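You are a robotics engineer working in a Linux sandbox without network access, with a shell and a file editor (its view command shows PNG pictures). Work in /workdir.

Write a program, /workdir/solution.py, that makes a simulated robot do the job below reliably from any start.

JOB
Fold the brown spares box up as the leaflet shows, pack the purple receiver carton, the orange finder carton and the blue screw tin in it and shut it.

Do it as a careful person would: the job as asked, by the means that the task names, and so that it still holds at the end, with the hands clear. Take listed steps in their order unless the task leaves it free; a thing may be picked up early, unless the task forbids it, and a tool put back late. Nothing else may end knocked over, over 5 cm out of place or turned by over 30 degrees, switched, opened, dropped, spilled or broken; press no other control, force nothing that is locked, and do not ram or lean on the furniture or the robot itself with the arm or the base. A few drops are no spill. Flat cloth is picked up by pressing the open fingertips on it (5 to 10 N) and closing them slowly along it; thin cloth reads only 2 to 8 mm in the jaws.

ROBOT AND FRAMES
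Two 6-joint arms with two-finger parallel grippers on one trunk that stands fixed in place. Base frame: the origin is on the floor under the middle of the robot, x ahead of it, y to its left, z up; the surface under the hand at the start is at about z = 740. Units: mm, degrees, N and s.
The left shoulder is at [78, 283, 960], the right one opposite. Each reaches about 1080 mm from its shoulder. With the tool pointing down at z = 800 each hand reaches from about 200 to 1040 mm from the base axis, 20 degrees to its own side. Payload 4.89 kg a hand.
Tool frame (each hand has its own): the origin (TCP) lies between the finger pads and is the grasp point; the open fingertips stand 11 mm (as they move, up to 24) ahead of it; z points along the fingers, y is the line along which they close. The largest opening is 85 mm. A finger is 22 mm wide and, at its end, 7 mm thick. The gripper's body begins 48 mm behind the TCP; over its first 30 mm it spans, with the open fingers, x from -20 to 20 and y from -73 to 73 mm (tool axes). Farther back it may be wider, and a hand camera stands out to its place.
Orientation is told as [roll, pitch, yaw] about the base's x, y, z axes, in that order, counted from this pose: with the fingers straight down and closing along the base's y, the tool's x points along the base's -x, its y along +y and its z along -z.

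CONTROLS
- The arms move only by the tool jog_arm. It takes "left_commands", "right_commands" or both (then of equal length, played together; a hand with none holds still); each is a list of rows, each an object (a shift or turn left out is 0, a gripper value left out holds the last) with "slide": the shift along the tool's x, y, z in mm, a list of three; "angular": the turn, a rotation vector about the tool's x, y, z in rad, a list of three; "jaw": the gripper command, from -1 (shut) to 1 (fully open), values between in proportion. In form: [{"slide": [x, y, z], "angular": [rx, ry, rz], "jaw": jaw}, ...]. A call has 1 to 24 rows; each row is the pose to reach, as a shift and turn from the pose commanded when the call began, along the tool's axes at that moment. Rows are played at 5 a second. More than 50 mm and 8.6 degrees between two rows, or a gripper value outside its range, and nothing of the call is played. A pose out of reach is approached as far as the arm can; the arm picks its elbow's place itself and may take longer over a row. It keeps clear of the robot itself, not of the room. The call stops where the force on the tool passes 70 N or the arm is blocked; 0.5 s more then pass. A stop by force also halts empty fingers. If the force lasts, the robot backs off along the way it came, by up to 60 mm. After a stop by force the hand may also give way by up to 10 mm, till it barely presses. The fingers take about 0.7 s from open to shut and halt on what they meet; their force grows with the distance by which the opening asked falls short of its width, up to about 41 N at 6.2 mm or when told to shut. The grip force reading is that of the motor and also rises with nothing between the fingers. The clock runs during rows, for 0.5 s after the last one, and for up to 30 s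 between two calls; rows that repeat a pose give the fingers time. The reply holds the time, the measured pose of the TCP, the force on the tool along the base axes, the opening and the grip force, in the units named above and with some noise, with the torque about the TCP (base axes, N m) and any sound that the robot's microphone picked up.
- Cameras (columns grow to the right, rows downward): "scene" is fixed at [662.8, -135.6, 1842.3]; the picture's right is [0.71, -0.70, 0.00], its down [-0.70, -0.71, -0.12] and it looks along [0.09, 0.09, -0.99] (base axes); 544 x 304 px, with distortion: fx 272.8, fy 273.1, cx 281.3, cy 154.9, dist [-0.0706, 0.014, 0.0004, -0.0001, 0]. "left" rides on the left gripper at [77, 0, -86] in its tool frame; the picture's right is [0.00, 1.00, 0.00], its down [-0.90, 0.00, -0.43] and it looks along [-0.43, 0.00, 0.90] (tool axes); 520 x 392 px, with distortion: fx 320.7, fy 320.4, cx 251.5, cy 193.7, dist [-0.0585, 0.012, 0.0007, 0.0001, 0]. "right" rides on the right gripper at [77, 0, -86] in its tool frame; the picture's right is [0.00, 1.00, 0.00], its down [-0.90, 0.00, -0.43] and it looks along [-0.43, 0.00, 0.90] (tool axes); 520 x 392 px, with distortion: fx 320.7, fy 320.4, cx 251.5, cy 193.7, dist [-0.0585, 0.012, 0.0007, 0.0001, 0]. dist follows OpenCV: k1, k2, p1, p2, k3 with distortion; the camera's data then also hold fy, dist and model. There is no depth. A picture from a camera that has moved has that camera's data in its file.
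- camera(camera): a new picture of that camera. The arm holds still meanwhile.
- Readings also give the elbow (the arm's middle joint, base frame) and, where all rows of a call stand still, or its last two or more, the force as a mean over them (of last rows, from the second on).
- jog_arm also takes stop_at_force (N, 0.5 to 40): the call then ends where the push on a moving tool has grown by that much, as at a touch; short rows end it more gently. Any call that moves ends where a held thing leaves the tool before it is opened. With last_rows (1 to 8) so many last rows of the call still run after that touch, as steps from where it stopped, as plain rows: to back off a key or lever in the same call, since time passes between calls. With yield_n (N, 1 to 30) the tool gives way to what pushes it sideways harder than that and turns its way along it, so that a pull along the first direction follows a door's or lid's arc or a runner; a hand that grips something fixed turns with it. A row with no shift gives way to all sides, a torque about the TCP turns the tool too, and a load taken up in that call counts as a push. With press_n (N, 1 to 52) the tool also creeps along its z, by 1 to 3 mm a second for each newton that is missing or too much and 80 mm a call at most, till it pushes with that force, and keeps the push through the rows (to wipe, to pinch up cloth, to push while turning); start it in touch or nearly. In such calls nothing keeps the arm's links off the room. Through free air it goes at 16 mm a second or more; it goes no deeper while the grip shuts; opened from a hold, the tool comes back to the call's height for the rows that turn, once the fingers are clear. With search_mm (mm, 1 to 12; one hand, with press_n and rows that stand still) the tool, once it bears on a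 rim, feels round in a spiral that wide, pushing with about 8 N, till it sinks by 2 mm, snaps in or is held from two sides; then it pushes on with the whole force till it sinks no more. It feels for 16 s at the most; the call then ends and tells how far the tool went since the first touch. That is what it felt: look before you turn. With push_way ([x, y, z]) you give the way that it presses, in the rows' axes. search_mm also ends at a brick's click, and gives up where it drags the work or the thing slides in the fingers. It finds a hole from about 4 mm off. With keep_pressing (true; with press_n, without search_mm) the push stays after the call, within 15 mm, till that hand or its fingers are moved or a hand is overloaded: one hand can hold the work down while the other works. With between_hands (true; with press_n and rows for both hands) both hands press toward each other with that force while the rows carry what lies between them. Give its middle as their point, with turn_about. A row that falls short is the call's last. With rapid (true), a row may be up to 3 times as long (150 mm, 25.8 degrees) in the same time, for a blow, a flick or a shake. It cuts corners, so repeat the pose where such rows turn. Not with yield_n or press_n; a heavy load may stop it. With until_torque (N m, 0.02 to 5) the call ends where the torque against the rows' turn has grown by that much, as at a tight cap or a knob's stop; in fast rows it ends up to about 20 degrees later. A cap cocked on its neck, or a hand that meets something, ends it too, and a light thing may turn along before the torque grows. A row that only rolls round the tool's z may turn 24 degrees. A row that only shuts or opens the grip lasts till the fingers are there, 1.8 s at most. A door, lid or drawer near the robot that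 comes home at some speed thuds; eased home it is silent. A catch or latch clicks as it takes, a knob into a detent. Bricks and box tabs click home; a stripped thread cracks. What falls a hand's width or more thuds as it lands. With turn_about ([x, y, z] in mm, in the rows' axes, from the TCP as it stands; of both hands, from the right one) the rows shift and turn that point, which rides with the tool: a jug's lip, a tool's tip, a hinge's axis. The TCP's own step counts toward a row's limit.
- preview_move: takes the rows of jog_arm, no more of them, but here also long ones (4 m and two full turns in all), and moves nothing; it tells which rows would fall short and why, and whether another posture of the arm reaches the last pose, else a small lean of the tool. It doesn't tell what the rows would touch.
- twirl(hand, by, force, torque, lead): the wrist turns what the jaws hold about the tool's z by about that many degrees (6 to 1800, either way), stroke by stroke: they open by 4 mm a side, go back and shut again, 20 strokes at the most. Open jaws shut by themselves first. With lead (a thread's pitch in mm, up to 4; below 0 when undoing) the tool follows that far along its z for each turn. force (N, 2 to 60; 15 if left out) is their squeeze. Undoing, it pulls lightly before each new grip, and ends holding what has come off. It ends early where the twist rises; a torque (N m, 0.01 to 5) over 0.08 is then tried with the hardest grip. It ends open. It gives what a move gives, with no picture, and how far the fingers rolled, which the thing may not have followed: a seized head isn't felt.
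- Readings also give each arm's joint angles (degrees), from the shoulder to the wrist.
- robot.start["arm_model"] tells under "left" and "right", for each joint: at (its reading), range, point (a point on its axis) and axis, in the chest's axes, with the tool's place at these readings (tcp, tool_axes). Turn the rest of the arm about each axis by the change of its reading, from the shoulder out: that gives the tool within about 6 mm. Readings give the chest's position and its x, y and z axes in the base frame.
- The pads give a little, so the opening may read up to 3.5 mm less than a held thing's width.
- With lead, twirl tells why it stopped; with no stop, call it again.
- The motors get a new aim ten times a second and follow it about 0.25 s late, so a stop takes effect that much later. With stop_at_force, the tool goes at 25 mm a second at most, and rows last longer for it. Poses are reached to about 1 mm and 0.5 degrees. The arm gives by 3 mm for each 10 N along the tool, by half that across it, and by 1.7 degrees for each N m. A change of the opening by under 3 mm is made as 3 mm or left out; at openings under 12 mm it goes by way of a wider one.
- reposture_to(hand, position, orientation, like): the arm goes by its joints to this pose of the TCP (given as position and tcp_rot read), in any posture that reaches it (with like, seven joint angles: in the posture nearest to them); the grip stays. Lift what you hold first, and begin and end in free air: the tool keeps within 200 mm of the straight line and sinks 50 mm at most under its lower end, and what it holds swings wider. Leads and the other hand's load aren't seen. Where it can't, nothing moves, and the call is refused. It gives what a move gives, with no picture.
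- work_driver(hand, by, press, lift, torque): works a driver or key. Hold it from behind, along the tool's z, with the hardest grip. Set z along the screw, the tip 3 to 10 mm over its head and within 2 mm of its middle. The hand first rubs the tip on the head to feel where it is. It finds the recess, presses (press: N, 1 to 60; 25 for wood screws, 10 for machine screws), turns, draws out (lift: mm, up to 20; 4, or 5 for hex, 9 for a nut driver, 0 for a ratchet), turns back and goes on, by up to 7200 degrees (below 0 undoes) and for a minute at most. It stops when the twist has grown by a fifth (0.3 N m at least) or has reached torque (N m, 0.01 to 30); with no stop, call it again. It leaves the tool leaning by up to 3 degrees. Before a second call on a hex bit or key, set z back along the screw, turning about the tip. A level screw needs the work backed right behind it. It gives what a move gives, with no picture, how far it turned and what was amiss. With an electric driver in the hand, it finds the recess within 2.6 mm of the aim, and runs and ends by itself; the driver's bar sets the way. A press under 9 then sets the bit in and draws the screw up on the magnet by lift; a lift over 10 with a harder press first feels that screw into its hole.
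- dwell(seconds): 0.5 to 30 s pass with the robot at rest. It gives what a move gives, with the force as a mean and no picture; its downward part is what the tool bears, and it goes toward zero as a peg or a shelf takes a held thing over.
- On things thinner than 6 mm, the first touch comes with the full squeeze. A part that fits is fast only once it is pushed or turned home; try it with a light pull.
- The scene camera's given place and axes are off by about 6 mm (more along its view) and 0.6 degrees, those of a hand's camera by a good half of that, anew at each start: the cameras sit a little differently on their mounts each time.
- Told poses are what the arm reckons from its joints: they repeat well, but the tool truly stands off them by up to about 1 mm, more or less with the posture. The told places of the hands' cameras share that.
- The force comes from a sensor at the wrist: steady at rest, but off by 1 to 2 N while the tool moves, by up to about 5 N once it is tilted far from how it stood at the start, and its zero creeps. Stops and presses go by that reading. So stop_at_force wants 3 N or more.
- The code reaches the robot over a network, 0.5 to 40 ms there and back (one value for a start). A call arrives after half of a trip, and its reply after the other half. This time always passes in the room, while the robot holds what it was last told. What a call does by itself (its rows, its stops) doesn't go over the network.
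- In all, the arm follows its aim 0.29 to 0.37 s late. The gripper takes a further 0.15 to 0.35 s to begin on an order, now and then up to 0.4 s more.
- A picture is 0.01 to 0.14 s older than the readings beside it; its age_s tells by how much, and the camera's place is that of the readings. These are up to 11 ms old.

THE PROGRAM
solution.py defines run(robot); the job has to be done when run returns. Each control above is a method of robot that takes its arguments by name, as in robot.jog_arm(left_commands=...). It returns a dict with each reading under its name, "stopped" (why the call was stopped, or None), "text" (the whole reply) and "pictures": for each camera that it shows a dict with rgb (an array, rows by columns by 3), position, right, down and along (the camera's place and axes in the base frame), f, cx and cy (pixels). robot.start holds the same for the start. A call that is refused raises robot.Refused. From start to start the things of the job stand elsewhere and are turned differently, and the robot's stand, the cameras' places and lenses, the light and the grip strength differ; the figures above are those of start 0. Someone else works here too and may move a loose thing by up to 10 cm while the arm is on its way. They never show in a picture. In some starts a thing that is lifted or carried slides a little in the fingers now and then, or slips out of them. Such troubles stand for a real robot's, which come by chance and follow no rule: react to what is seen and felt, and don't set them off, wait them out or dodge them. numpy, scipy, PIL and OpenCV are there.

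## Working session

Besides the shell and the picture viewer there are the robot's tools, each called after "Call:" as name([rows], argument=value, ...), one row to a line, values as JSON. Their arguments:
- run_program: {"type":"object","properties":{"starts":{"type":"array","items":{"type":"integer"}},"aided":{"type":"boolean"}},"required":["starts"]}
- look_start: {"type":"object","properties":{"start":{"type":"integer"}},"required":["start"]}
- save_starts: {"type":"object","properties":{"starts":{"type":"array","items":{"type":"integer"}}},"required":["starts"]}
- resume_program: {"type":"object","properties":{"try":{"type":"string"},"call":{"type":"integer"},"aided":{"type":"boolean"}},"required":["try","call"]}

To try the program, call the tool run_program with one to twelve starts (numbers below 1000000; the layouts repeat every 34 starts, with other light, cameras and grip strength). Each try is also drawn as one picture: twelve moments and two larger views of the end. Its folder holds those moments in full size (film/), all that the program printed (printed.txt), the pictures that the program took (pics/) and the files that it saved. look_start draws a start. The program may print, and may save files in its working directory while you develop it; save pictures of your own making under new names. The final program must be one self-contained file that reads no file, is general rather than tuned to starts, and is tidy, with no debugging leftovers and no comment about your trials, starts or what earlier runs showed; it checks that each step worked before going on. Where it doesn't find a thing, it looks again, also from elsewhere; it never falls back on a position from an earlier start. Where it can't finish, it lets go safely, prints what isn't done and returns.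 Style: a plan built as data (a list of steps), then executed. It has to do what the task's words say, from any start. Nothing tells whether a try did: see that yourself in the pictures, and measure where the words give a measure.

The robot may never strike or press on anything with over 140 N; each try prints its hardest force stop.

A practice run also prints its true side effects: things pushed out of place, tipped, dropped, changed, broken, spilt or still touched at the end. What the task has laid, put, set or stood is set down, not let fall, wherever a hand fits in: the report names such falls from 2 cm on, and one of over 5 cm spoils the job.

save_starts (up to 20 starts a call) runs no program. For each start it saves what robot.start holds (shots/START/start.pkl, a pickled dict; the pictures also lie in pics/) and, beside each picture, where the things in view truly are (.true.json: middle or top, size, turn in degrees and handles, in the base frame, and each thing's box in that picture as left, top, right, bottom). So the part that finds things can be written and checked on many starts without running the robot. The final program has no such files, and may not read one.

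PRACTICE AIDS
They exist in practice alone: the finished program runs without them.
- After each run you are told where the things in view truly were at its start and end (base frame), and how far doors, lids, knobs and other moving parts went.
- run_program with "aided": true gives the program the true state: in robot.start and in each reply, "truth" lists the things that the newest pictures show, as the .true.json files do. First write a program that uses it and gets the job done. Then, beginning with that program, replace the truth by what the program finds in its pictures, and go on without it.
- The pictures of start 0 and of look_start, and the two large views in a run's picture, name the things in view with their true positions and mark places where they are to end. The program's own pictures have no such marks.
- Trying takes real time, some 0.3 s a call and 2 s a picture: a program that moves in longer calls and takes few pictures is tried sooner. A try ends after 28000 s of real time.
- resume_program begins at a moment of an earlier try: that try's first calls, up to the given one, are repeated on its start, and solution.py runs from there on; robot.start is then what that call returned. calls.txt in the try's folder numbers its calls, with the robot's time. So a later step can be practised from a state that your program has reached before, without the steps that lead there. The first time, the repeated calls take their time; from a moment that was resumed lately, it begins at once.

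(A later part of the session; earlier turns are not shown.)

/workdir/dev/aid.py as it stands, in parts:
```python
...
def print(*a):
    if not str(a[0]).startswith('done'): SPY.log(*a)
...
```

```bash
cd /workdir && cat src/60_steps.py | head -420
```

```text
# ---------------------------------------------------------------- the steps

FLAT = 12.0
SIGNS = (1, -1)
LID_SPOTS = [(x, y, CARD) for x in (0, -30, 30) for y in (-25, 0)]
LANE_SPOTS = [(6, -8, CARD)]


def corner(point, out, lean=0.0, facing=1):
    """A shut fingertip with its corner at the point, standing on the side 'out' of it and leaning that way."""
    return Pose(point + FINGER_HALF_WIDTH * (out * cosd(lean) - UP * sind(lean)), leaning(facing * out, out, lean))


class Step:
    """One step on the box. A variant is a tuple that begins with what speaks against it."""

    label = ''
    outcome = {}
    scans = {}
    target = eye = None

    def demand(self, bench, state):
        raise NotImplementedError

    def perform(self, bench, eyes, hand, variant):
        raise NotImplementedError

    def worked(self, state):
        raise NotImplementedError

    def check(self, bench, eyes, hand):
        bench.state.update(self.outcome)
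        eyes.look(hand, self.target, self.eye, self.scans)
        return self.worked(bench.state)

    @staticmethod
    def approach(bench, hand, way):
        way = [pose.placed(bench.box) for pose in thinned(way)]
        bench.travel(hand, way[0], way[1:])

    @staticmethod
    def follow(bench, hand, poses, step=ROW_MM):
        bench.arms.glide(hand, *(pose.placed(bench.box) for pose in poses), step=step)


class Lift(Step):
    """A shut fingertip bears on a flat panel's cut edge, lifts it by friction and pushes it over."""

    crease = out = moving = reach = bite = dwell = None

    def arc(self, variant):
        """(angle of the panel, pose) along the stroke."""
        raise NotImplementedError

    def retreat(self, way):
        raise NotImplementedError

    def edge(self, state):
        """The points of the moving panels that lie in the finger's way, as (out from the crease, height)."""
        card = box_points(state, self.moving) - self.crease
        card = card[abs(card @ cross(UP, self.out)) < 12]
        return np.column_stack([card @ self.out, card[:, 2]])

    def raised(self, state):
        edge = self.edge(state)
        across, height = edge[np.hypot(*edge.T).argmax()]
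        return heading((across, height - CARD / 2))

    def way(self, state, variant):
        angle, edge = self.raised(state), self.edge(state)
        arc = [pose for a, pose in self.arc(variant) if angle < FLAT or a > min(angle, 90)]
        height = 0 if angle < FLAT else max(1, arc[0].tip[2] - 10)
        across = edge[edge[:, 1] > min(height, edge[:, 1].max()) - 2, 0].max() + 7
        start = corner(self.crease + self.out * across + UP * height, self.out, 0, variant[1])
        return [start.at_height(max(HOVER, edge[:, 1].max() + 25)), start] + arc

    def feel_edge(self, bench, hand, start):
        """Feels for the card's top and then its edge, and bears on that. Returns how far they are off the plan."""
        arms, out, start = bench.arms, bench.box.axes @ self.out, start.placed(bench.box)
        over = start.shifted(-out * 13)
        arms.glide(hand, over.at_height(TABLE + 15))
        if not arms.touch(hand, over.at_height(TABLE - 1), 3):
            raise Trouble('the fingertip does not meet the card')
        top = arms.measured(hand).tip[2]
        rise = np.clip(top - TABLE - CARD, -2, 1.5) - 0.6
        arms.glide(hand, over.at_height(top + 3), start.at_height(top + 3), *[start.shifted(UP * rise)] * 2)
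        if not arms.touch(hand, start.shifted(UP * rise - out * 17), 4, 2):
            raise Trouble('the fingertip misses the edge of the card')
        wanted = self.bite * STIFFNESS
        for _ in range(6):
            short = wanted - arms.force(hand) @ out
            if short < 0.2 * wanted:
                break
            arms.play(hand, [arms.aim[hand].shifted(-out * min(2.5, short / 3))] * 2)
        across = (bench.box.local(arms.aim[hand].tip) - self.crease) @ self.out - FINGER_HALF_WIDTH
        return self.out * (across + arms.force(hand) @ out / STIFFNESS - self.reach) + UP * rise

    def perform(self, bench, eyes, hand, variant):
        way = self.way(bench.state, variant)
        self.approach(bench, hand, way)
        if self.raised(bench.state) < FLAT:
            offset = self.feel_edge(bench, hand, way[1])
            way = [pose.shifted(offset) for pose in way[2:]]
        self.follow(bench, hand, way)
        bench.arms.wait(self.dwell)
        self.follow(bench, hand, self.retreat(way), step=20)


class Crease(Lift):
    """Bends a single panel so far over that it springs back to where it should stand."""

    bite = 4.8

    def __init__(self, name, crease, out, reach, spots, over, dwell, least, rest):
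        self.label, self.name, self.moving = f'fold the {name} up', name, [name]
        self.crease, self.out, self.reach, self.spots = vec(*crease, 0), out, reach, spots
        self.over, self.dwell, self.least = over, dwell, least
        self.outcome, self.scans = {name: rest}, {name: (0, 120)}
        self.target = self.crease - out * (45 if rest > 80 else 0)
        self.eye = self.target + UP * 290

    def arc(self, variant):
        final_lean, facing = variant
        points = []
        for a in range(5, 51, 5):
            r = self.reach - self.bite - 0.08 * a
            points.append((a, r * cosd(a) + 1.5 * sind(a), 1.0 + r * sind(a) - 1.5 * cosd(a) + 0.12 * a, 0))
        r = self.reach * sind(50)
        points += [(a, self.reach * cosd(a) - 2, r, 0) for a in (65, 78)]
        points += [(a, r * cosd(a) + 1.5 * sind(a), 1.5 + r * sind(a) - 1.5 * cosd(a), min(5 * k, final_lean))
                   for k, a in enumerate(np.linspace(95, self.over, 7))]
        return [(a, corner(self.crease + self.out * across + UP * z, self.out, lean, facing))
                for a, across, z, lean in points]

    def retreat(self, way):
        clear = way[-7].shifted(self.out * 40 + UP * 5)
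        return way[-2:-8:-1] + [clear, clear.at_height(HOVER)]

    def demand(self, bench, state):
        states = [{**state, self.name: angle} for angle in (90, (90 + self.over) / 2, self.over)]
        return Demand(for_both({variant: self.way(state, variant) for variant in itertools.product((0, 10), (1, -1))}),
                      holds_on(self.spots, *states))

    def worked(self, state):
        short = self.least - state[self.name]
        if 0 < short < 30:
            self.over, self.dwell = min(172, self.over + (short + 3) / 0.6), min(30, self.dwell + 8)
        return short <= 0


def floor_spots(s):
    return [(-s * x, y, CARD) for x in (35, 55) for y in (0, -40, 40)]


def side_wall(s):
    side = NAMED_SIDE[s]
    step = Crease(side + ' side', (s * SIDE_X, 0), s * EX, SIDE_H, floor_spots(s), over=162, dwell=20, least=89, rest=92)
    for ear in (side + ' front ear', side + ' back ear'):
        step.outcome[ear], step.scans[ear] = -30, (-60, 30)
    return step


def lid_wing(s):
    spots = [(-s * x, y, CARD) for x in (25, 50) for y in (205, 170, 235)]
    return Crease(NAMED_SIDE[s] + ' wing', (s * WING_X, 205), s * EX, WING_END - WING_X, spots,
                  over=166, dwell=7, least=89, rest=94)


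def lid_flap():
    """The flap is only half creased: its spring against the front wall is what keeps the lid shut."""
    spots = [(x, y, CARD) for x in (0, -30, 30) for y in (150, 180)]
    return Crease('flap', (0, FLAP_Y), EY, FLAP_END - FLAP_Y, spots, over=112, dwell=0.5, least=42, rest=54)


class Ear(Step):
    """A shut fingertip sweeps round an ear's crease and takes the ear along."""

    def __init__(self, s, end):
        self.s, self.end, self.side = s, end, NAMED_SIDE[s] + ' side'
        self.name = NAMED_SIDE[s] + (' front ear' if end < 0 else ' back ear')
        self.label = f'turn the {self.name} in'
        self.outcome, self.scans = {self.name: 82}, {self.name: (-50, 120), self.side: (60, 110)}
        self.target = vec(s * 45, end * 30, 0)
        self.eye = self.target + UP * 290

    def way(self, state, variant):
        s, end, axes = self.s, self.end, leaning(level(variant[1]))
        crease = vec(s * (SIDE_X + 20 / math.tan(math.radians(state[self.side]))), end * EAR_Y, 14)
        poses = []
        for a in np.linspace(min(state[self.name], 50) - 16, 160, 14):
            along, behind = vec(-s * sind(a), end * cosd(a), 0), vec(s * cosd(a), end * sind(a), 0)
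            stand_off = 1.5 + FINGER_HALF_WIDTH * abs(behind @ axes[:, 0]) + SHUT_HALF_THICK * abs(behind @ axes[:, 1])
            poses.append(Pose(crease + 37 * along + stand_off * behind, axes))
        return [poses[0].at_height(HOVER)] + poses

    def demand(self, bench, state):
        ways = {(cost, facing): self.way(state, (cost, facing)) for cost, facing in ((0, 0), (0, 180), (5, 90), (5, 270))}
        return Demand(for_both(ways), holds_on(floor_spots(self.s), *({**state, self.name: a} for a in (90, 160))))

    def perform(self, bench, eyes, hand, variant):
        way = self.way(bench.state, variant)
        self.approach(bench, hand, way)
        self.follow(bench, hand, way[1:])
        back = self.way({**bench.state, self.name: 50}, variant)
        self.follow(bench, hand, back[-2:2:-2] + [back[3].at_height(HOVER)])

    def worked(self, state):
        return state[self.name] > 66


FRONT_SPOTS = [(0, 50, CARD), (0, 35, CARD)]
FRONT_SCANS = {'front': (0, 96), 'top': (0, 100), 'inner': (0, 110)}


class FrontWall(Lift):
    """Stands the front wall up against the ears and creases its top over them.

    The finger tips sideways as it rises, which brings one of its corners under the edge of the card."""

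    label = 'stand the front wall up'
    crease, out, moving = vec(0, -WALL_Y, 0), -EY, ['front', 'top', 'inner']
    reach, bite, dwell = -INNER_END - WALL_Y, 3.6, 10
    outcome, scans = {'front': 52, 'top': 40, 'inner': 11}, FRONT_SCANS
    target, eye = vec(0, -50, 0), vec(0, -50, 320)

    def arc(self, variant):
        points = [(a, (self.reach - self.bite) * cosd(a) + 1.5 * sind(a),
                   1.0 + self.reach * sind(a) - 1.5 * cosd(a) - np.interp(a, (45, 63, 90), (0, 4.5, 27)))
                  for a in range(3, 91, 3)]
        points += [(90 + a, -24 * sind(a), 49.5 + 24 * cosd(a)) for a in range(15, 91, 15)] + [(180, -24, 48)]
        arc = []
        for a, across, z in points:
            pose = corner(self.crease + self.out * across + UP * z, self.out, 0, variant[1])
            tip = variant[2] * np.interp(a, (3, 12, 78, 90), (0, 15, 15, 0))
            arc.append((a, Pose(pose.tip, turn(EY, tip) @ pose.axes)))
        return arc

    def retreat(self, way):
        return [way[-1].shifted(vec(0, y, z)) for y, z in ((-5, 20), (-35, 50), (-60, 70))]

    def demand(self, bench, state):
        return Demand(for_both({variant: self.way(state, variant) for variant in itertools.product([0], SIGNS, SIGNS)}),
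                      holds_on(FRONT_SPOTS, state, {**state, 'front': 90, 'top': 70, 'inner': 20}))

    def worked(self, state):
        return state['front'] > 35 and state['front'] + state['top'] + state['inner'] > 75


class InnerWall(Step):
    """One pad backs the front wall while the other rolls the inner wall down over the ears, into its slots."""

    label = 'roll the inner wall in'
    outcome, scans = {'front': 90, 'top': 80, 'inner': 100}, {'front': (30, 96)}
    target, eye = vec(0, -30, 0), vec(0, -30, 300)

    @staticmethod
    def way(state, variant):
        def outer_pad(y, z, lean, opening):
            across = vec(0, cosd(lean), sind(lean))
            return Pose(vec(0, y, z) + across * opening / 2, leaning(variant[1] * EX, -EY, lean), opening)

        def on_wall(angle, off):
            return -WALL_Y - 40 * cosd(angle) - off * sind(angle), 1.5 + 40 * sind(angle) - off * cosd(angle)

        wall, face = min(state['front'], 60), -WALL_Y - 0.5
        first = outer_pad(*on_wall(wall, 11), 45, 80)
        poses = [first.shifted(-first.axes[:, 2] * 60), first]
        poses += [outer_pad(*on_wall(a, 1.5), 48, w) for a, w in zip(np.linspace(wall, 92, 6), np.linspace(80, 72, 6))]
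        poses += [outer_pad(face, z, 48, w) for z, w in ((44, 62), (44, 54), (44, 54), (36, 55), (27, 56), (18, 56))]
        for b, lean in ((0, 42), (10, 38), (20, 33), (30, 27), (40, 21), (50, 15)):
            y, z = -WALL_Y + 7 + 31 * cosd(b) + 1.5 * sind(b), 49.5 - 31 * sind(b) + 1.5 * cosd(b)
            poses.append(outer_pad(face, z - (y - face) * sind(lean) / cosd(lean), lean, (y - face) / cosd(lean)))
        return poses + [outer_pad(face - 0.5, z, lean, w) for w, z, lean in (
            (30, 15, 8), (29, 11, 4), (28, 7, 0), (24, 7, 0), (20, 8, 0), (16, 9, 0), (12, 10, 0), (8, 10, 0))]

    def demand(self, bench, state):
        return Demand(for_both({(0, facing): self.way(state, (0, facing)) for facing in (1, -1)}),
                      holds_on(FRONT_SPOTS, state, {**state, 'front': 90, 'top': 90, 'inner': 0}))

    def perform(self, bench, eyes, hand, variant):
        way = self.way(bench.state, variant)
        self.approach(bench, hand, way)
        self.follow(bench, hand, way[1:8])
        for poses in (way[8:11], way[11:14], way[14:17], way[17:20]):
            self.follow(bench, hand, poses)
        for pose in way[20:]:
            self.follow(bench, hand, [pose] * 3)
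        pinch = way[-1].shifted(EY)
        self.follow(bench, hand, [pinch.opened(0)] * 4)
        self.follow(bench, hand, [pinch.opened(30)] * 4)
        self.follow(bench, hand, [pinch.opened(30).at_height(HOVER)])

    def worked(self, state):
        if state['front'] < 80:
            state.update(top=41, inner=55)
        return state['front'] >= 80


class Tabs(Step):
    """A shut fingertip presses the top of the front wall down until both tabs are home."""

    label = 'press the tabs home'
    outcome, scans = {'front': 90, 'top': 92, 'inner': 87}, {'front': (30, 96)}
    target, eye = vec(0, -10, 0), vec(0, -10, 320)

    @staticmethod
    def way(variant):
        return [Pose(vec(0, -70, z), leaning(variant[1] * EX)) for z in (HOVER, 60, 45)]

    def demand(self, bench, state):
        return Demand(for_both({(0, facing): self.way((0, facing)) for facing in (1, -1)}))

    def perform(self, bench, eyes, hand, variant):
        arms, way = bench.arms, self.way(variant)
        self.approach(bench, hand, way)
        self.follow(bench, hand, way[1:2])
        if not arms.touch(hand, way[2].placed(bench.box)):
            raise Trouble('the fingertip misses the top of the front wall')
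        for force in (12, 28, 40):
            arms.press(hand, force)
            self.height = arms.measured(hand).tip[2] - TABLE
            if 'click' in arms.reply['text']:
                break
        arms.lift_off(hand, 40)

    def worked(self, state):
        return state['front'] >= 80 and self.height < 53.5


class RaiseLid(Step):
    """Takes the lid by one of its wings and swings it up about the back wall's crease."""

    label = 'lift the lid off the table'
    outcome, scans = {'back': 22}, {'back': (0, 80), 'lid': (-10, 30)}
    target, eye = vec(0, 100, 0), vec(0, 60, 380)

    @staticmethod
    def way(variant):
        _, lean, by, s, facing = variant
        grip = Pose(vec(s * WING_X, 205, 14), leaning(facing * EY, EY, lean), 30)
        return [grip.shifted(-grip.axes[:, 2] * 70), grip] + [
            grip.opened(0).placed(panel_frames({'back': a})['back']) for a in np.linspace(0, by, 14)]

    def demand(self, bench, state):
        variants = [(cost, lean, by, s, facing) for cost, lean, by in ((0, 30, 70), (4, 25, 60), (6, 10, 60))
                    for s in (1, -1) for facing in (1, -1)]
        flat = {**state, 'back': 0}
        return Demand(for_both({variant: self.way(variant) for variant in variants}),
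                      holds_on(LID_SPOTS, flat, {**state, 'back': 70}))

    def perform(self, bench, eyes, hand, variant):
        way = self.way(variant)
        self.approach(bench, hand, way)
        self.follow(bench, hand, way[1:2], step=20)
        self.follow(bench, hand, way[2:3] * 4)
        self.follow(bench, hand, way[3:])
        bench.arms.wait(10)
        self.follow(bench, hand, way[-2:-8:-1])
        loose = way[-7].opened(30)
        self.follow(bench, hand, [loose] * 4)
        self.follow(bench, hand, [loose.shifted(-loose.axes[:, 2] * 70)])

    def worked(self, state):
        return state['back'] > 11


def behind_lid(state):
    """A shut fingertip's way from behind the raised lid up to where the back wall stands upright."""
    reach = FLAP_Y + CARD / 2 - WALL_Y
    back = box_points(state)[:, 1].max() + 12
    arc = [vec(0, WALL_Y + reach * cosd(a) + 1.5, reach * sind(a) - 30) for a in np.linspace(14, 90, 12)]
    arc = [point for point in arc if point[1] < back]
    start = vec(0, back, max(12, arc[0][2] - 15))
    return [corner(point, EY) for point in [start + UP * 60, start] + arc]


class BackWall(Step):
    """Pushes the lid up from behind until the back wall stands against the ears."""

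    label = 'stand the back wall up'
    outcome, scans = {'back': 45}, {'back': (0, 90), 'lid': (-10, 30)}
    target, eye = vec(0, 30, 0), vec(0, -10, 360)

    def demand(self, bench, state):
        return Demand(for_both({(0,): behind_lid(state)}), holds_on(LID_SPOTS, state, {**state, 'back': 90}))

    def perform(self, bench, eyes, hand, variant):
        way = behind_lid(bench.state)
        self.approach(bench, hand, way)
        self.follow(bench, hand, way[1:])
        bench.arms.wait(6)
        back = behind_lid({**bench.state, 'back': 30})
        self.follow(bench, hand, back[-2:0:-1] + back[:1])

    def worked(self, state):
        return state['back'] > 25


def on_lid(along, lid):
    return panel_frames({'back': 90, 'lid': lid})['lid'](vec(0, LID_Y + along, 0))


def on_flap(along, lid, flap):
    return panel_frames({'back': 90, 'lid': lid, 'flap': flap})['flap'](vec(0, FLAP_Y + along, 0))


class Shut(Step):
    """One hand pushes the lid over and then backs the box; the other tucks the flap in and pushes the lid down."""

    label = 'shut the lid'
    outcome = {'back': 89, 'lid': 90, 'flap': 86, 'left wing': 90, 'right wing': 90}
    scans = {'lid': (0, 100), 'back': (30, 94)}
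    target = vec(0, 0, 30)
    over = [corner(on_lid(121 - max(0, a - 20) * 0.16, a), EY, max(0, a - 20) * 0.4) for a in range(5, 71, 5)]
    backstop = corner(vec(0, WALL_Y + 1.5, 38), EY, 20)

    @staticmethod
    def tuck(state):
```

```bash
cd /workdir && cat src/60_steps.py | tail -n +421; cat dev/aid.py; cat dev/mk.sh
```

```text
        return [corner(on_flap(22, lid, flap) + EY * push, -EY, lean) for lid, flap, lean, push in (
            (71, min(state['flap'], 65), 30, 0), (70, 70, 25, 1), (70, 85, 20, 2), (70, 100, 15, 3), (72, 104, 12, 4),
            (75, 104, 10, 4), (78.5, 101, 10, 4))]

    def demand(self, bench, state):
        tuck = self.tuck(state)
        holds = holds_on(LANE_SPOTS, state, {**state, 'back': 90, 'lid': 26})
        return Demand(for_both({(0,): behind_lid(state) + self.over[:5]}),
                      {key: pose for key, pose in holds.items() if key[2] == 270},
                      [(self.over[-1], tuck[0]), (self.backstop, tuck[0]), (self.backstop, tuck[-1])])

    def perform(self, bench, eyes, hand, variant):
        arms, helper, box = bench.arms, OTHER[hand], bench.box
        way, tuck = behind_lid(bench.state) + self.over[:5], self.tuck(bench.state)
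        self.approach(bench, hand, way)
        self.follow(bench, hand, way[1:])
        bench.holder = bench.hold_key = None
        arms.lift_off(helper, 14)
        arms.glide(helper, arms.aim[helper].shifted(-arms.aim[helper].axes[:, 2] * 130), step=20)
        self.follow(bench, hand, self.over[5:])
        arms.glide(helper, *arms.swing(helper, arms.aim[helper], tuck[0].shifted(vec(0, -40, 45)).placed(box)))
        self.follow(bench, helper, tuck[:1], step=15)
        self.follow(bench, hand, [self.over[-1].shifted(vec(0, 8, 20)), self.backstop.shifted(vec(0, 14, 50)),
                                  self.backstop.shifted(vec(0, 14, 0))])
        self.follow(bench, hand, [self.backstop], step=5)
        for pose in tuck[1:]:
            self.follow(bench, helper, [pose], step=5)
        self.follow(bench, helper, [tuck[-1].shifted(vec(0, -14, 2)), tuck[-1].shifted(vec(0, -20, 45))], step=8)
        push = [Pose(vec(0, -45, z), tuck[-1].axes) for z in (100, 62, 54.5)]
        self.follow(bench, helper, push[:2], step=10)
        self.follow(bench, helper, push[2:], step=3)
        arms.wait(12)
        self.follow(bench, helper, [push[0], push[0].shifted(vec(0, -60, 30))], step=15)
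        self.follow(bench, hand, [self.backstop.shifted(vec(0, 20, 0)), self.backstop.shifted(vec(0, 60, 110))], step=15)
        arms.wait(5)

    def check(self, bench, eyes, hand):
        near = np.sign(bench.box.local(bench.arms.shoulder[hand])[0])
        self.eye = vec(near * 170, -30, 330)
        return super().check(bench, eyes, hand)

    def worked(self, state):
        shut = state['back'] > 80 and state['back'] + state['lid'] > 174
        if not shut:
            state['flap'] = 56
        return shut


class Pack(Step):
    """Takes a thing across its width and sets it down on the floor of the box."""

    def __init__(self, item, x, y, yaw):
        self.item, self.label = item, f'pack the {item.name}'
        self.seat = Frame(turn(UP, yaw), (x, y, CARD))

    def grip(self, variant, spare=22):
        lean, towards, facing = variant[0] * 2, variant[1], variant[2]
        return Pose(UP * (3 + FINGER_HALF_WIDTH * sind(lean)), leaning(facing * EX, towards * EX, lean),
                    self.item.size[1] + spare)

    def pick(self, bench, hand, variant):
        """The best pose in which this hand can take the item in this variant, or None."""
        things, card, state, choices = bench.things(but=self.item), bench.card(), bench.items[self.item], []
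        for turned in range(0, 360, 30 if self.item.round else 180):
            pose = self.grip(variant).placed(place_of({**state, 'yaw': state['yaw'] + turned}))
            postures = bench.room_for(hand, [pose, pose.shifted(UP * 100)], things, margin=-4)
            if postures and hand_gap(pose, card) > CARD_GAP:
                reserve = min(posture.reserve for posture in postures)
                seat = bench.arms.posture(hand, self.grip(variant).placed(bench.box.then(self.seat)))
                if reserve > 10:
                    choices.append((min(reserve, 50) - abs(postures[0].spin - seat.spin) / 10, pose))
        return max(choices, key=lambda choice: choice[0], default=(0, None))[1]

    def demand(self, bench, state):
        ways, card = {}, cKDTree(box_points(state))
        for variant in itertools.product((0, 12, 20), (1, -1), (1, -1)):
            pose = self.grip(variant, 10).placed(self.seat)
            if hand_gap(pose, card) > -2 and hand_gap(pose.shifted(UP * 65), card) > CARD_GAP:
                ways.update({(hand, variant): [pose.shifted(UP * 65), pose] for hand in HANDS
                             if self.pick(bench, hand, variant)})
        return Demand(ways)

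    def home_in(self, bench, eyes, hand, variant):
        """Hovers over the item until a picture shows it right under the hand."""
        item = self.item
        for _ in range(4):
            pick = self.pick(bench, hand, variant)
            if not pick:
                raise Trouble(f'the {item.name} is out of the {hand} hand\'s reach')
            bench.travel(hand, pick.shifted(UP * 100), [pick])
            picture, before = eyes.picture(hand), bench.items[item]
            place = eyes.find_item(item, picture, (before['x'], before['y']))
            if not place:
                raise Trouble(f'the {item.name} is not where it was')
            place['yaw'] = before['yaw'] + wrap(2 * (place['yaw'] - before['yaw'])) / 2
            fitted, match = item.body.fit([picture], place, reaches=(10, 5))
            bench.items[item] = fitted if match > 0.5 else place
            if norm((place_of(before).origin - place_of(place).origin)) < 20:
                return self.pick(bench, hand, variant) or pick
        raise Trouble(f'the {item.name} does not stay put')

    def perform(self, bench, eyes, hand, variant):
        arms, item = bench.arms, self.item
        pick = self.home_in(bench, eyes, hand, variant)
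        lay = bench.items.pop(item)
        try:
            bench.travel(hand, pick.shifted(UP * 28))
        finally:
            bench.items[item] = lay
        if arms.touch(hand, pick, 6, 5):
            raise Trouble(f'the fingers come down on the {item.name}')
        held = pick.opened(item.size[1] - 3)
        arms.glide(hand, *[held] * 5)
        print('grip', arms.reply[hand + '_opening'], arms.reply[hand + '_grasp_force'])
        arms.laden[hand] = True
        del bench.items[item]
        arms.glide(hand, held.shifted(UP * 35), step=15)
        print('lift', arms.reply[hand + '_opening'], arms.reply[hand + '_grasp_force'], arms.force(hand))
        seat = self.grip(variant, -3).placed(bench.box.then(self.seat))
        bench.travel(hand, seat.shifted(UP * 68), [seat])
        arms.glide(hand, seat.shifted(UP * 26), step=20)
        arms.touch(hand, seat.shifted(UP * -2.5), 4)
        arms.laden[hand] = False
        loose = arms.aim[hand].opened(item.size[1] + 9)
        arms.glide(hand, *[loose] * 4)
        arms.glide(hand, loose.shifted(UP * 75), step=20)

    def check(self, bench, eyes, hand):
        """Looks into the box; if the item does not lie well within it, finds out where it is."""
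        item, middle = self.item, vec(0, -10, 0)
        for rise in (320, 380):
            picture = eyes.view_box(hand, middle, middle + UP * rise, ['floor'])
            eyes.measure(picture, {})
            place = eyes.find_item(item, picture, bench.box.origin, 110)
            if place:
                rim = bench.box.local(place_of(place)(item.points))
                if abs(rim[:, 0]).max() < 74 and -60 < rim[:, 1].min() and rim[:, 1].max() < 68:
                    bench.items.pop(item, None)
                    return True
                bench.items[item] = place
                return False
        eyes.find_items([item])
        return False


# ---- development only
import base64, pickle, time, zlib
np.set_printoptions(precision=1, suppress=True, linewidth=200)
SHORT = {'front wall': 'front', 'wall top': 'top', 'inner wall': 'inner', 'back wall': 'back', 'lid flap': 'flap',
         'right lid wing': 'right wing', 'left lid wing': 'left wing', '': 'box'}
OVERRIDE, RESUME, STOP_AFTER, CALL0, TRACE_ANGLES = False, None, None, 0, True
def brief(n): return ''.join(w[0] for w in n.split()) if ' ' in n else n
class Spy:
    def __init__(s, robot):
        s._r = robot; s.shown = {}; s.bench = None; s.truth = {}; s.t = 0; s.start = robot.start; s.calls = CALL0; s.note(robot.start); s.dumps = []
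    def note(s, r):
        s.t = r.get('time', s.t)
        for t in r.get('truth', []):
            n = t['name'].replace('brown spares box', '').strip()
            s.truth[SHORT.get(n, n)] = dict(t, time=s.t)
        odd = [l for l in r.get('text', '').split('\n') if l and not l.startswith(('time', 'left_', 'right_', 'chest', 'left joints', 'right joints'))]
        odd = [l[:110] for l in odd if 'pics/' not in l and 'as much as was asked' not in l and not l.startswith('stopped: the push on the tool grew')]
        if odd and 'time' in r and r is not s.start: s.log('   ! [%d]' % s.calls, odd[:3])
    def log(s, *a):
        with open('log.txt', 'a') as f: _print(*a, file=f)
    def __getattr__(s, name):
        f = getattr(s._r, name)
        if not callable(f) or isinstance(f, type): return f
        def call(**kw):
            r = f(**kw); s.calls += 1; s.note(r); s.last = r; s.trace(name, kw, r); return r
        return call
    def trace(s, name, kw, r):
        if 'left_position' not in r or s.bench is None: return
        b = s.bench; box = b.box; old = b.arms.reply; b.arms.reply = r; parts = []
        for h in HANDS:
            if h + '_commands' in kw or name == 'dwell' or h == b.holder:
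                parts.append('%s%s tip%s F%s op%.1f/%.0f' % (h[0].upper(), len(kw.get(h + '_commands', ())), box.local(b.arms.measured(h).tip), b.arms.force(h) @ box.axes, r[h + '_opening'], r[h + '_grasp_force']))
        b.arms.reply = old
        with open('trace.txt', 'a') as f: _print(s.calls, '%.0fs' % s.t, *parts, *(k[:5] + '=%s' % v for k, v in kw.items() if 'commands' not in k and k != 'push_way'), 'STOP' if r.get('stopped') else '', s.angles() if 'truth' in r and TRACE_ANGLES else '', file=f)
    def state(s):
        if 'box' not in s.truth: return None
        b = s.truth['box']
        return {'x': b['centre'][0], 'y': b['centre'][1], 'yaw': b['yaw'], **{n: t['now'] for n, t in s.truth.items() if 'now' in t and n in PANELS}}
    def angles(s):
        now = {n: round(a) for n, a in (s.state() or {}).items() if n in PANELS}; old = s.shown; s.shown = now
        return ' '.join(brief(n) + '=%.0f' % a for n, a in sorted(now.items()) if abs(a - old.get(n, 0)) > 0.6)
    def all_angles(s):
        return ' '.join(brief(n) + '=%.0f' % a for n, a in sorted((s.state() or {}).items()) if n in PANELS and abs(a) > 0.6)

_picture, _measure, _choose, _attempt, _move_box, _calibrate, _find_item, _print = Eyes.picture, Eyes.measure, choose, attempt, move_box, Eyes.calibrate, Eyes.find_item, print
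SPY = None
def print(*a):
    if not str(a[0]).startswith('done'): SPY.log(*a)
def picture(self, camera):
    p = _picture(self, camera); s = self.arms.robot
    data = dict(s.last['pictures'][camera]); data['rgb'] = cv2.imencode('.png', np.uint8(data['rgb'])[..., ::-1])[1]
    p.dump = dict(n=len(s.dumps), call=s.calls, camera=camera, data=data, mount=self.mounts[camera].copy(), truth=s.state(),
                  poses={h: (q.tip, q.axes, q.opening) for h in HANDS for q in [self.arms.measured(h)]}, shoulder=self.arms.shoulder,
                  things={n: t for n, t in s.truth.items() if n not in PANELS}, state=dict(self.bench.state), uses=[])
    s.dumps.append(p.dump); return p
def errors(state, true, names):
    d = place_of(true).local(place_of(state).origin)
    return 'd=(%.1f %.1f %.1f)' % (d[0], d[1], wrap(state['yaw'] - true['yaw'])) + ''.join(' %s %.0f/%.0f' % (brief(n), state[n], true[n]) for n in PANELS if n in true and (n in names or abs(state[n] - true[n]) > 6))
def measure(self, p, scans):
    s = self.arms.robot; before = dict(self.bench.state); t = time.process_time(); ok = _measure(self, p, scans); true = s.state(); st = self.bench.state
    p.dump['uses'].append(('measure', before, scans, ok, dict(st)))
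    if true:
        bad = not ok or apart(st, true) > 6 or any(abs(st[n] - true[n]) > 12 for n in scans if n in true)
        s.log('  see#%d %s' % (p.dump['n'], p.camera[0]), 'ok' if ok else 'NO', errors(st, true, scans), '%.1fs' % (time.process_time() - t), 'BAD' if bad else '')
        if OVERRIDE and bad and len(self.bench.fixtures) > 1:
            st.update({k: v for k, v in true.items() if k in scans or k not in PANELS}); return True
    return ok
def calibrate(self, overview):
    ok = _calibrate(self, overview); s = self.arms.robot
    s.log('calibrated', ok, self.mounts, errors(self.bench.state, s.state(), ()) if s.state() else ''); return ok
def find_item(self, item, p, near=None, span=130):
    place = _find_item(self, item, p, near, span); s = self.arms.robot; t = s.truth.get(item.name)
    p.dump['uses'].append(('item', item.name, near, span, place))
    s.log('  item#%d' % p.dump['n'], item.name[:6], place and '%.0f %.0f %.0f' % (place['x'], place['y'], place['yaw']), t and 'true %s %.0f tilt %s' % (np.array(t['centre']), t['yaw'], t.get('tilt')))
    return place
def choose(bench, eyes, stage, later):
    s = bench.arms.robot
    saved = dict(state=bench.state, items={i.name: v for i, v in bench.items.items()}, fixtures={k: np.float16(v) for k, v in bench.fixtures.items()}, table=bench.table,
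                 holder=bench.holder, hold_key=bench.hold_key, mounts=eyes.mounts, labels=[x.label for x in stage + later], call=s.calls,
                 aim={h: (q.tip, q.axes, q.opening) for h, q in bench.arms.aim.items()})
    pickle.dump(saved, open('state_%d.pkl' % s.calls, 'wb'))
    if STOP_AFTER and not any(STOP_AFTER in x.label for x in stage + later): raise Trouble('enough')
    return _choose(bench, eyes, stage, later)
def attempt(bench, eyes, step, demand, option):
    s = bench.arms.robot; s.log('[%d %.0fs] %s' % (s.calls, s.t, step.label), option[1:])
    ok = _attempt(bench, eyes, step, demand, option); s.log('  ->', ok, ' '.join(brief(n) + '=%.0f' % (s.state() or {}).get(n, 0) for n in {**step.outcome, **step.scans})); return ok
def move_box(bench, eyes, steps):
    s = bench.arms.robot; o = dict(bench.state); s.log('[%d %.0fs] move' % (s.calls, s.t)); _move_box(bench, eyes, steps)
    s.log('  moved', *('%.0f' % (bench.state[k] - o[k]) for k in ('x', 'y', 'yaw')))
Eyes.picture, Eyes.measure, Eyes.calibrate, Eyes.find_item = picture, measure, calibrate, find_item
_init = Bench.__init__
def init(self, robot): _init(self, robot); robot.bench = self
Bench.__init__ = init
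_run, _survey, _make_plan = run, Eyes.survey, make_plan
def run(robot):
    global SPY, make_plan, CALL0
    if RESUME:
        saved = pickle.loads(zlib.decompress(base64.b64decode(RESUME))); CALL0 = saved['call']
        make_plan = lambda: [st for st in ([x for x in stage if x.label in saved['labels']] for stage in _make_plan()) if st]
        def survey(self):
            b = self.bench; b.state.update(saved['state']); b.table, b.holder, b.hold_key = saved['table'], saved['holder'], saved['hold_key']
            b.fixtures = {k: np.float64(v) for k, v in saved['fixtures'].items()}; self.mounts = saved['mounts']
            b.items = {i: saved['items'][i.name] for i in self.items if i.name in saved['items']}
            b.arms.aim = {h: Pose(*q) for h, q in saved['aim'].items()}
        Eyes.survey = survey
    SPY = Spy(robot)
    try: _run(SPY)
    except Exception:
        import traceback; print(traceback.format_exc()[-1500:])
    finally:
        pickle.dump(SPY.dumps, open('dumps.pkl', 'wb')); print('end: %d calls %.0fs cpu %.0fs' % (SPY.calls, SPY.t, time.process_time()), SPY.all_angles())
#!/bin/bash
# usage: dev/mk.sh [python statements...]   (RESUME=runs/NNN/state_X.pkl in the environment)
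cd /workdir; cat src/*.py dev/aid.py > solution.py
for a in "$@"; do if [ -f "$a" ]; then cat "$a" >> solution.py; else echo "$a" >> solution.py; fi; done
if [ -n "$RESUME" ]; then python -c "
import base64,zlib,sys
print('RESUME =', repr(base64.b64encode(zlib.compress(open('$RESUME','rb').read())).decode()))" >> solution.py; fi
python -m py_compile solution.py && wc -l solution.py
```

```bash
cd /workdir && ls; ls runs | tail -15; ls runs/051_start19 runs/051_start19/film; sed -n '/shut the lid/,$p' runs/051_start19/log.txt; awk '$1>=466' runs/051_start19/trace.txt | head -40
```

```text
__pycache__
dev
old
pics
runs
shots
showtrue.py
solution.py
src
start0
038_start19
039_start19
040_start19
041_start19
041_start2
042_start19
043_start19
044_start19
045_start19
046_start19
047_start19
048_start19
049_start19
050_start19
051_start19
runs/051_start19:
calls.txt
dumps.pkl
film
film.png
log.txt
pics
printed.txt
solution.py
state_361.pkl
state_382.pkl
state_390.pkl
state_409.pkl
state_425.pkl
state_450.pkl
state_466.pkl
state_502.pkl
trace.txt

runs/051_start19/film:
00_336s.png
01_373s.png
02_416s.png
03_464s.png
04_515s.png
05_573s.png
06_639s.png
07_710s.png
08_792s.png
09_859s.png
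10_965s.png
11_1023s.png
[466 847s] shut the lid ('right', (0,), ((6, -8, 3.0), 42, 270, 1))
  see#13 r ok d=(1.3 1.5 0.2) 0.5s 
  see#14 r NO d=(-83.9 152.2 23.2) back 89/58 lid 90/10 flap 86/60 lw 90/98 0.6s BAD
  -> False back=58 lid=10 flap=60 lw=98 rw=90
[502 934s] shut the lid ('right', (0,), ((6, -8, 3.0), 42, 270, 1))
  see#15 r NO d=(0.0 0.0 0.0) back 58/43 lw 90/98 0.5s BAD
  see#16 r NO d=(-1.3 -10.2 0.0) back 89/29 lid 90/5 flap 86/50 lw 90/98 0.6s BAD
  -> False back=29 lid=5 flap=50 lw=98 rw=90
Stopped: cannot shut the lid. Not done: shut the lid
end: 539 calls 1023s cpu 10s back=29 flap=50 front=89 inner=88 lbe=83 lfe=90 ls=89 lw=98 lid=5 rbe=83 rfe=90 rs=89 rw=90 top=91
467 853s R24 tip[190.3 282.2 212.4] F[-0.6  0.  -0.2] op0.0/19  
468 855s R7 tip[225.4 353.1 200.5] F[-0.1  0.3 -0.3] op0.0/19  
469 859s L15 tip[ 6.  -0.6 89.8] F[-0.  -1.1  0. ] op0.0/18  
470 861s L2 tip[ 6.3  0.1 16.9] F[-0.8 -0.5  0.9] op0.0/18  
471 862s L3 tip[ 6.1  0.2 10.6] F[ 0.2 -0.8  2. ] op0.0/14 stop_=4.0 STOP 
472 865s L8 tip[ 5.8 -0.1  9.9] F[ 9.3 -1.4 38.7] op0.0/14 press=50.0  
473 866s L3 tip[ 5.9 -0.   9.9] F[ 5.8  1.2 48.9] op0.0/13 press=50.0 keep_=True  
474 869s L0 tip[ 5.8 -0.1 10. ] F[ 5.2  1.3 49. ] op0.0/14 R12 tip[-20.9  53.3 297.5] F[-0.4  0.8  0. ] op0.0/19  
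475 871s L0 tip[ 5.8 -0.1  9.9] F[ 5.3  1.3 48.8] op0.0/14 R1 tip[-23.3  53.3 297. ] F[0.1 0.6 0.5] op0.0/19  
477 877s L0 tip[ 6.  -0.8  9.9] F[ 5.   1.1 48.9] op0.0/14 R24 tip[ -0.8 251.5 124.7] F[-0.3  0.1  0.2] op0.0/20  
478 881s L0 tip[ 5.8 -0.8  9.9] F[ 4.7  1.3 48.2] op0.0/14 R16 tip[  0.1  38.  159.4] F[-0.5  1.8  0.5] op0.0/14  back=90 lid=23 rbe=90
479 882s L1 tip[ 5.8 -0.8 10.1] F[-5.6  2.7 19.4] op0.0/14  lid=24
480 884s L7 tip[  8.5 -87.7  98.3] F[-0.3  0.1  0.8] op0.0/18  lbe=90 lid=16
481 887s R9 tip[  0.3 -19.3  86.3] F[-0.2  1.3  0.9] op0.0/19  back=65 flap=64 lbe=88 lid=12 rbe=88
482 888s L2 tip[   1.  -125.5  116.9] F[-1.1 -0.1  0.6] op0.0/19  
483 890s L5 tip[  2.3 -86.2  70.6] F[ 0.1 -0.6  0.6] op0.0/18  
484 892s R6 tip[ -0.3 102.   34.3] F[0.2 0.8 1.1] op0.0/20  back=43 flap=58 lbe=86 lid=8 rbe=86
485 893s R3 tip[ 0.1 88.3 34.1] F[0.  0.7 0.8] op0.0/19  
486 894s L1 tip[  2.1 -82.   70.1] F[-0.5 -0.4  0.8] op0.0/18  
487 895s L2 tip[  1.5 -76.6  67.8] F[-0.  -0.6  0.1] op0.0/18  
488 896s L2 tip[  2.1 -70.4  66.7] F[-0.  -0.1 -0.2] op0.0/17  
489 896s L1 tip[  1.9 -69.3  62. ] F[ 0.7 -0.5  0.3] op0.0/18  
490 898s L2 tip[  2.  -70.3  55.3] F[-0.2  0.3 -0.2] op0.0/18  
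491 899s L2 tip[  2.6 -72.3  46.8] F[ 0.6 -0.4  0. ] op0.0/18  
492 901s L8 tip[  1.5 -91.8  91.4] F[-0.1  0.3 -0.9] op0.0/18  
493 903s L9 tip[  2.4 -44.9  54.1] F[0.  0.5 1.6] op0.0/18  
494 904s L3 tip[  2.2 -44.7  46.1] F[ 0.4  0.5 -0.1] op0.0/18  
495 917s L0 tip[  2.2 -44.7  46.1] F[0.4 0.6 0.1] op0.0/18 R0 tip[-0.  87.9 34.1] F[0.2 0.8 0.6] op0.0/19 secon=12  
496 919s L9 tip[   1.3 -104.1  123.1] F[-0.2 -0.8  0.2] op0.0/17  
497 922s R10 tip[  0.1 148.2 145. ] F[0.2 0.1 0.8] op0.0/19  
498 928s L0 tip[   1.2 -104.   123. ] F[ 0.  -0.4  0.5] op0.0/18 R0 tip[  0.2 148.  144.6] F[0.1 0.3 0.7] op0.0/19 secon=5  
499 930s L11 tip[ 278.6 -428.   201.2] F[-0.3  0.8  0.7] op0.0/18  
500 933s R8 tip[125.9 -62.7 208.7] F[-1.1 -0.5  0.3] op0.0/19  back=58 flap=59 lbe=87 lid=10 rbe=87
501 934s R1 tip[126.2 -62.7 207.7] F[-0.8 -0.7  0.6] op0.0/19  flap=60
503 938s R18 tip[-15.8 563.7 199.4] F[-0.7 -0.3 -0.1] op0.0/19  flap=58 lid=8 rbe=86
504 942s L16 tip[ 7.5  1.3 83.3] F[-0.2 -0.9  0.2] op0.0/18  back=43 lbe=86
505 944s L2 tip[ 8.6  1.  10.6] F[ 2.  -1.1  3.8] op0.0/16  
506 944s L3 tip[ 8.6  0.9 10.6] F[ 0.5 -0.8  1.9] op0.0/14 stop_=4.0 STOP 
507 947s L8 tip[ 8.6  0.5 10. ] F[ 9.7  5.5 40.5] op0.0/14 press=50.0  
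508 948s L3 tip[8.5 0.5 9.9] F[ 3.7  3.8 49.6] op0.0/15 press=50.0 keep_=True  
```

View /workdir/runs/051_start19/film.png

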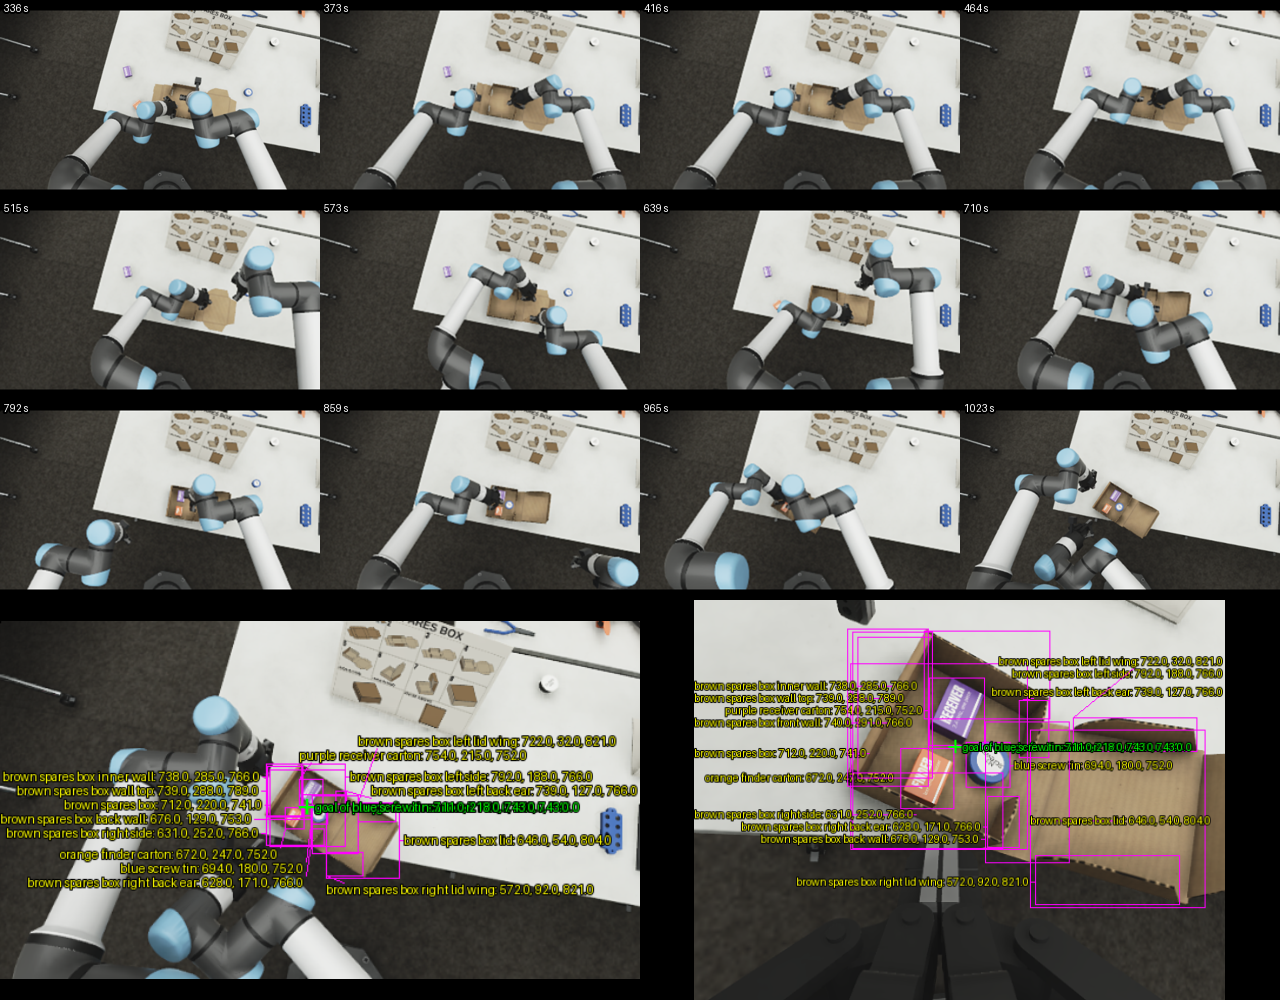

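```bash
cd /workdir && ls pics old dev; ls runs/040_start19; cat runs/040_start19/printed.txt | head -60
```

```text
dev:
aid.py
base.py
dry.py
e1.py
e10.py
e2.py
e3.py
e4.py
e5.py
e6.py
e7.py
e8.py
e9.py
lib.py
lib2.py
mk.sh
mock.py
mont.py
off.py
vis.py
x1.py

old:
40_bench.py
50_strokes.py
aid_old.py

pics:
calls.txt
film
film.png
pics
printed.txt
solution.py
spin 86.01431642730758 66.60981971617949
over [3,449s] tip [ -0.3 246.3  83.4] F [0.3 2.9 1.2] box [0. 0.] 0 op 0.0/14 back=31 flap=65 lw=101 lid=5 rw=90 
over [4,451s] tip [ -0.6 126.1 160.1] F [ 0.6  1.  -0.1] box [-1.  -0.1] 0 op 0.0/14 back=71 flap=54 lw=101 lid=10 rw=90 
over [5,453s] tip [ -0.5  60.3 159.2] F [-0.1  1.7  0.5] box [-1.  -0.1] 0 op 0.0/14 back=90 flap=54 lw=101 lid=14 rw=90 
over [6,454s] tip [ -1.   24.7 141.7] F [0.5 1.4 1. ] box [-1.  -0.1] 0 op 0.0/14 back=90 flap=54 lw=101 lid=34 rw=90 
over [7,456s] tip [ -1.1   8.5 128.8] F [0.8 1.7 1.1] box [-1.  -0.1] 0 op 0.0/14 back=90 flap=54 lw=101 lid=44 rw=90 
down [10,461s] tip [ -1.  -19.2  85.9] F [0.  1.1 2.3] box [-0.7 -6. ] 0 op 0.0/14 back=90 flap=54 lw=101 lid=68 rw=90 
RESUME2 10
spin -90.87847655340241
take [13,464s] tip [  0.5 -86.9  79.5] F [ 0.3 -2.2  1.5] box [-0.1  1. ] 0 op 0.0/14 back=90 flap=54 lw=101 lid=70 rw=90 
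behind [14,466s] tip [ -0.2 102.1  33.7] F [0.3 0.5 1.3] box [-0.1  2. ] 0 op 0.0/17 back=90 flap=55 lw=101 lid=70 rw=90 
stop [15,467s] tip [-0.1 89.3 34.5] F [0.3 2.1 1.2] box [-1.1  1.9] 0 op 0.0/14 back=90 flap=58 lw=101 lid=70 rw=90 
tuck [16,468s] tip [ -0.1 -82.6  78.5] F [-0.3 -2.7  1.6] box [-1.1  0.9] 0 op 0.0/14 back=89 flap=73 lw=101 lid=69 rw=90 
tuck [17,469s] tip [ -0.6 -77.4  76.6] F [ 0.1 -3.8  1. ] box [-1.  -0.1] 0 op 0.0/14 back=89 flap=87 lw=101 lid=70 rw=90 
tuck [18,470s] tip [  0.4 -72.   74.6] F [ 0.2 -3.5  0.6] box [0. 0.] 0 op 0.0/15 back=88 flap=100 lw=101 lid=71 rw=90 
tuck [19,471s] tip [  0.3 -69.9  70.6] F [ 0.3 -3.9  1.9] box [ 0.1 -1. ] 0 op 0.0/14 back=87 flap=106 lw=101 lid=73 rw=90 
tuck [20,472s] tip [  0.3 -71.5  62.9] F [ 0.5 -4.1  0.7] box [ 0.1 -1. ] 0 op 0.0/14 back=87 flap=105 lw=101 lid=77 rw=90 
tuck [21,473s] tip [  0.4 -73.   53.6] F [ 1.  -3.1  1.7] box [ 0.1 -1. ] 0 op 0.0/14 back=87 flap=104 lw=101 lid=81 rw=90 
free [23,476s] tip [ -0.6 -92.1  99.4] F [-0.4 -0.5 -1.5] box [ 0.1 -2. ] 0 op 0.0/20 back=86 flap=92 lw=101 lid=81 rw=90 
wait [24,479s] tip [ -0.4 -92.   99.3] F [-0.5 -0.2 -1.3] box [ 0.1 -2. ] 0 op 0.0/19 back=86 flap=92 lw=101 lid=81 rw=90 
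flush [25,482s] tip [  0.8 -44.6  52.6] F [-0.8 -0.3  0.6] box [ 0.1 -2. ] 0 op 0.0/14 back=87 flap=87 lw=100 lid=93 rw=90 
press [26,484s] tip [ -0.2 -44.7  46.8] F [ 1.9 -0.6  7.7] box [-0.9 -2. ] 0 op 0.0/14 back=88 flap=84 lw=100 lid=95 rw=90 
off [29,497s] tip [  0.1 -45.  117.4] F [ 0.6 -0.3 -0.3] box [-0.9 -2. ] 0 op 0.0/19 back=88 flap=85 lw=100 lid=95 rw=90 
clear [30,500s] tip [ -0.6 128.4 134.4] F [0.9 0.3 0.9] box [-0.9 -2. ] 0 op 0.0/17 back=88 flap=85 lw=100 lid=95 rw=90 
wait [31,520s] tip [ -0.5 128.3 134.2] F [0.6 0.3 0.8] box [-0.9 -2. ] 0 op 0.0/17 back=88 flap=85 lw=100 lid=95 rw=90 
```

```bash
cd /workdir && ls runs | head -50; ls runs/00*/pics | head -30; ls *.png /tmp/*.png 2>/dev/null | head -30
```

```text
003_start3
004_start3
005_start29
006_start19
007_start19
008_start19
009_start19
010_start19
011_start19
012_start19
013_start19
014_start19
015_start19
016_start19
017_start19
018_start19
019_start19
020_start19
021_start19
022_start19
023_start19
024_start19
025_start19
026_start19
027_start19
028_start19
029_start19
030_start19
031_start19
032_start19
033_start19
034_start19
035_start19
036_start19
037_start19
038_start19
039_start19
040_start19
041_start19
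041_start2
042_start19
043_start19
044_start19
045_start19
046_start19
047_start19
048_start19
049_start19
050_start19
051_start19
runs/003_start3/pics:
000_left.json
000_left.png
000_right.json
000_right.png
000_scene.json
000_scene.png

runs/004_start3/pics:
000_left.json
000_left.png
000_right.json
000_right.png
000_scene.json
000_scene.png
003_left.json
003_left.png
006_left.json
006_left.png
008_left.json
008_left.png
010_left.json
010_left.png
012_left.json
012_left.png
014_left.json
014_left.png
017_left.json
017_left.png
019_left.json
/tmp/a.png
/tmp/all0.png
/tmp/all1.png
/tmp/all2.png
/tmp/left.png
/tmp/m.png
/tmp/m1.png
/tmp/m2.png
/tmp/right.png
/tmp/scene.png
```

```bash
cd /workdir && ls runs/005_start29/pics | head -30; python -c "
import cv2,glob
fs=sorted(glob.glob('runs/005_start29/pics/*.png'))[3:]
print(fs)
"; ls -la /tmp/*.png
```

```text
000_left.json
000_left.png
000_right.json
000_right.png
000_scene.json
000_scene.png
006_right.json
006_right.png
009_right.json
009_right.png
011_right.json
011_right.png
013_right.json
013_right.png
015_right.json
015_right.png
017_right.json
017_right.png
020_right.json
020_right.png
022_right.json
022_right.png
['runs/005_start29/pics/006_right.png', 'runs/005_start29/pics/009_right.png', 'runs/005_start29/pics/011_right.png', 'runs/005_start29/pics/013_right.png', 'runs/005_start29/pics/015_right.png', 'runs/005_start29/pics/017_right.png', 'runs/005_start29/pics/020_right.png', 'runs/005_start29/pics/022_right.png']
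-rw-r--r-- 1 agent agent  539687 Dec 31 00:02 /tmp/a.png
-rw-r--r-- 1 agent agent 2805741 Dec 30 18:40 /tmp/all0.png
-rw-r--r-- 1 agent agent 2792675 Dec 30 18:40 /tmp/all1.png
-rw-r--r-- 1 agent agent 2414263 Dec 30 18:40 /tmp/all2.png
-rw-r--r-- 1 agent agent 1187535 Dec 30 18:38 /tmp/left.png
-rw-r--r-- 1 agent agent 2234210 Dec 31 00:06 /tmp/m.png
-rw-r--r-- 1 agent agent 2909615 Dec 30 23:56 /tmp/m1.png
-rw-r--r-- 1 agent agent  678138 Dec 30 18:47 /tmp/m2.png
-rw-r--r-- 1 agent agent 1051058 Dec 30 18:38 /tmp/right.png
-rw-r--r-- 1 agent agent 1194083 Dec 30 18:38 /tmp/scene.png
```

```bash
cd /workdir && python -c "
import cv2,glob,numpy as np
fs=sorted(glob.glob('runs/005_start29/pics/*.png'))[3:]
ims=[cv2.imread(f) for f in fs]
m=np.vstack([np.hstack(ims[:3]),np.hstack(ims[3:6])])
cv2.imwrite('/tmp/leaf.png',m)
"
```

```text
(no output)
```

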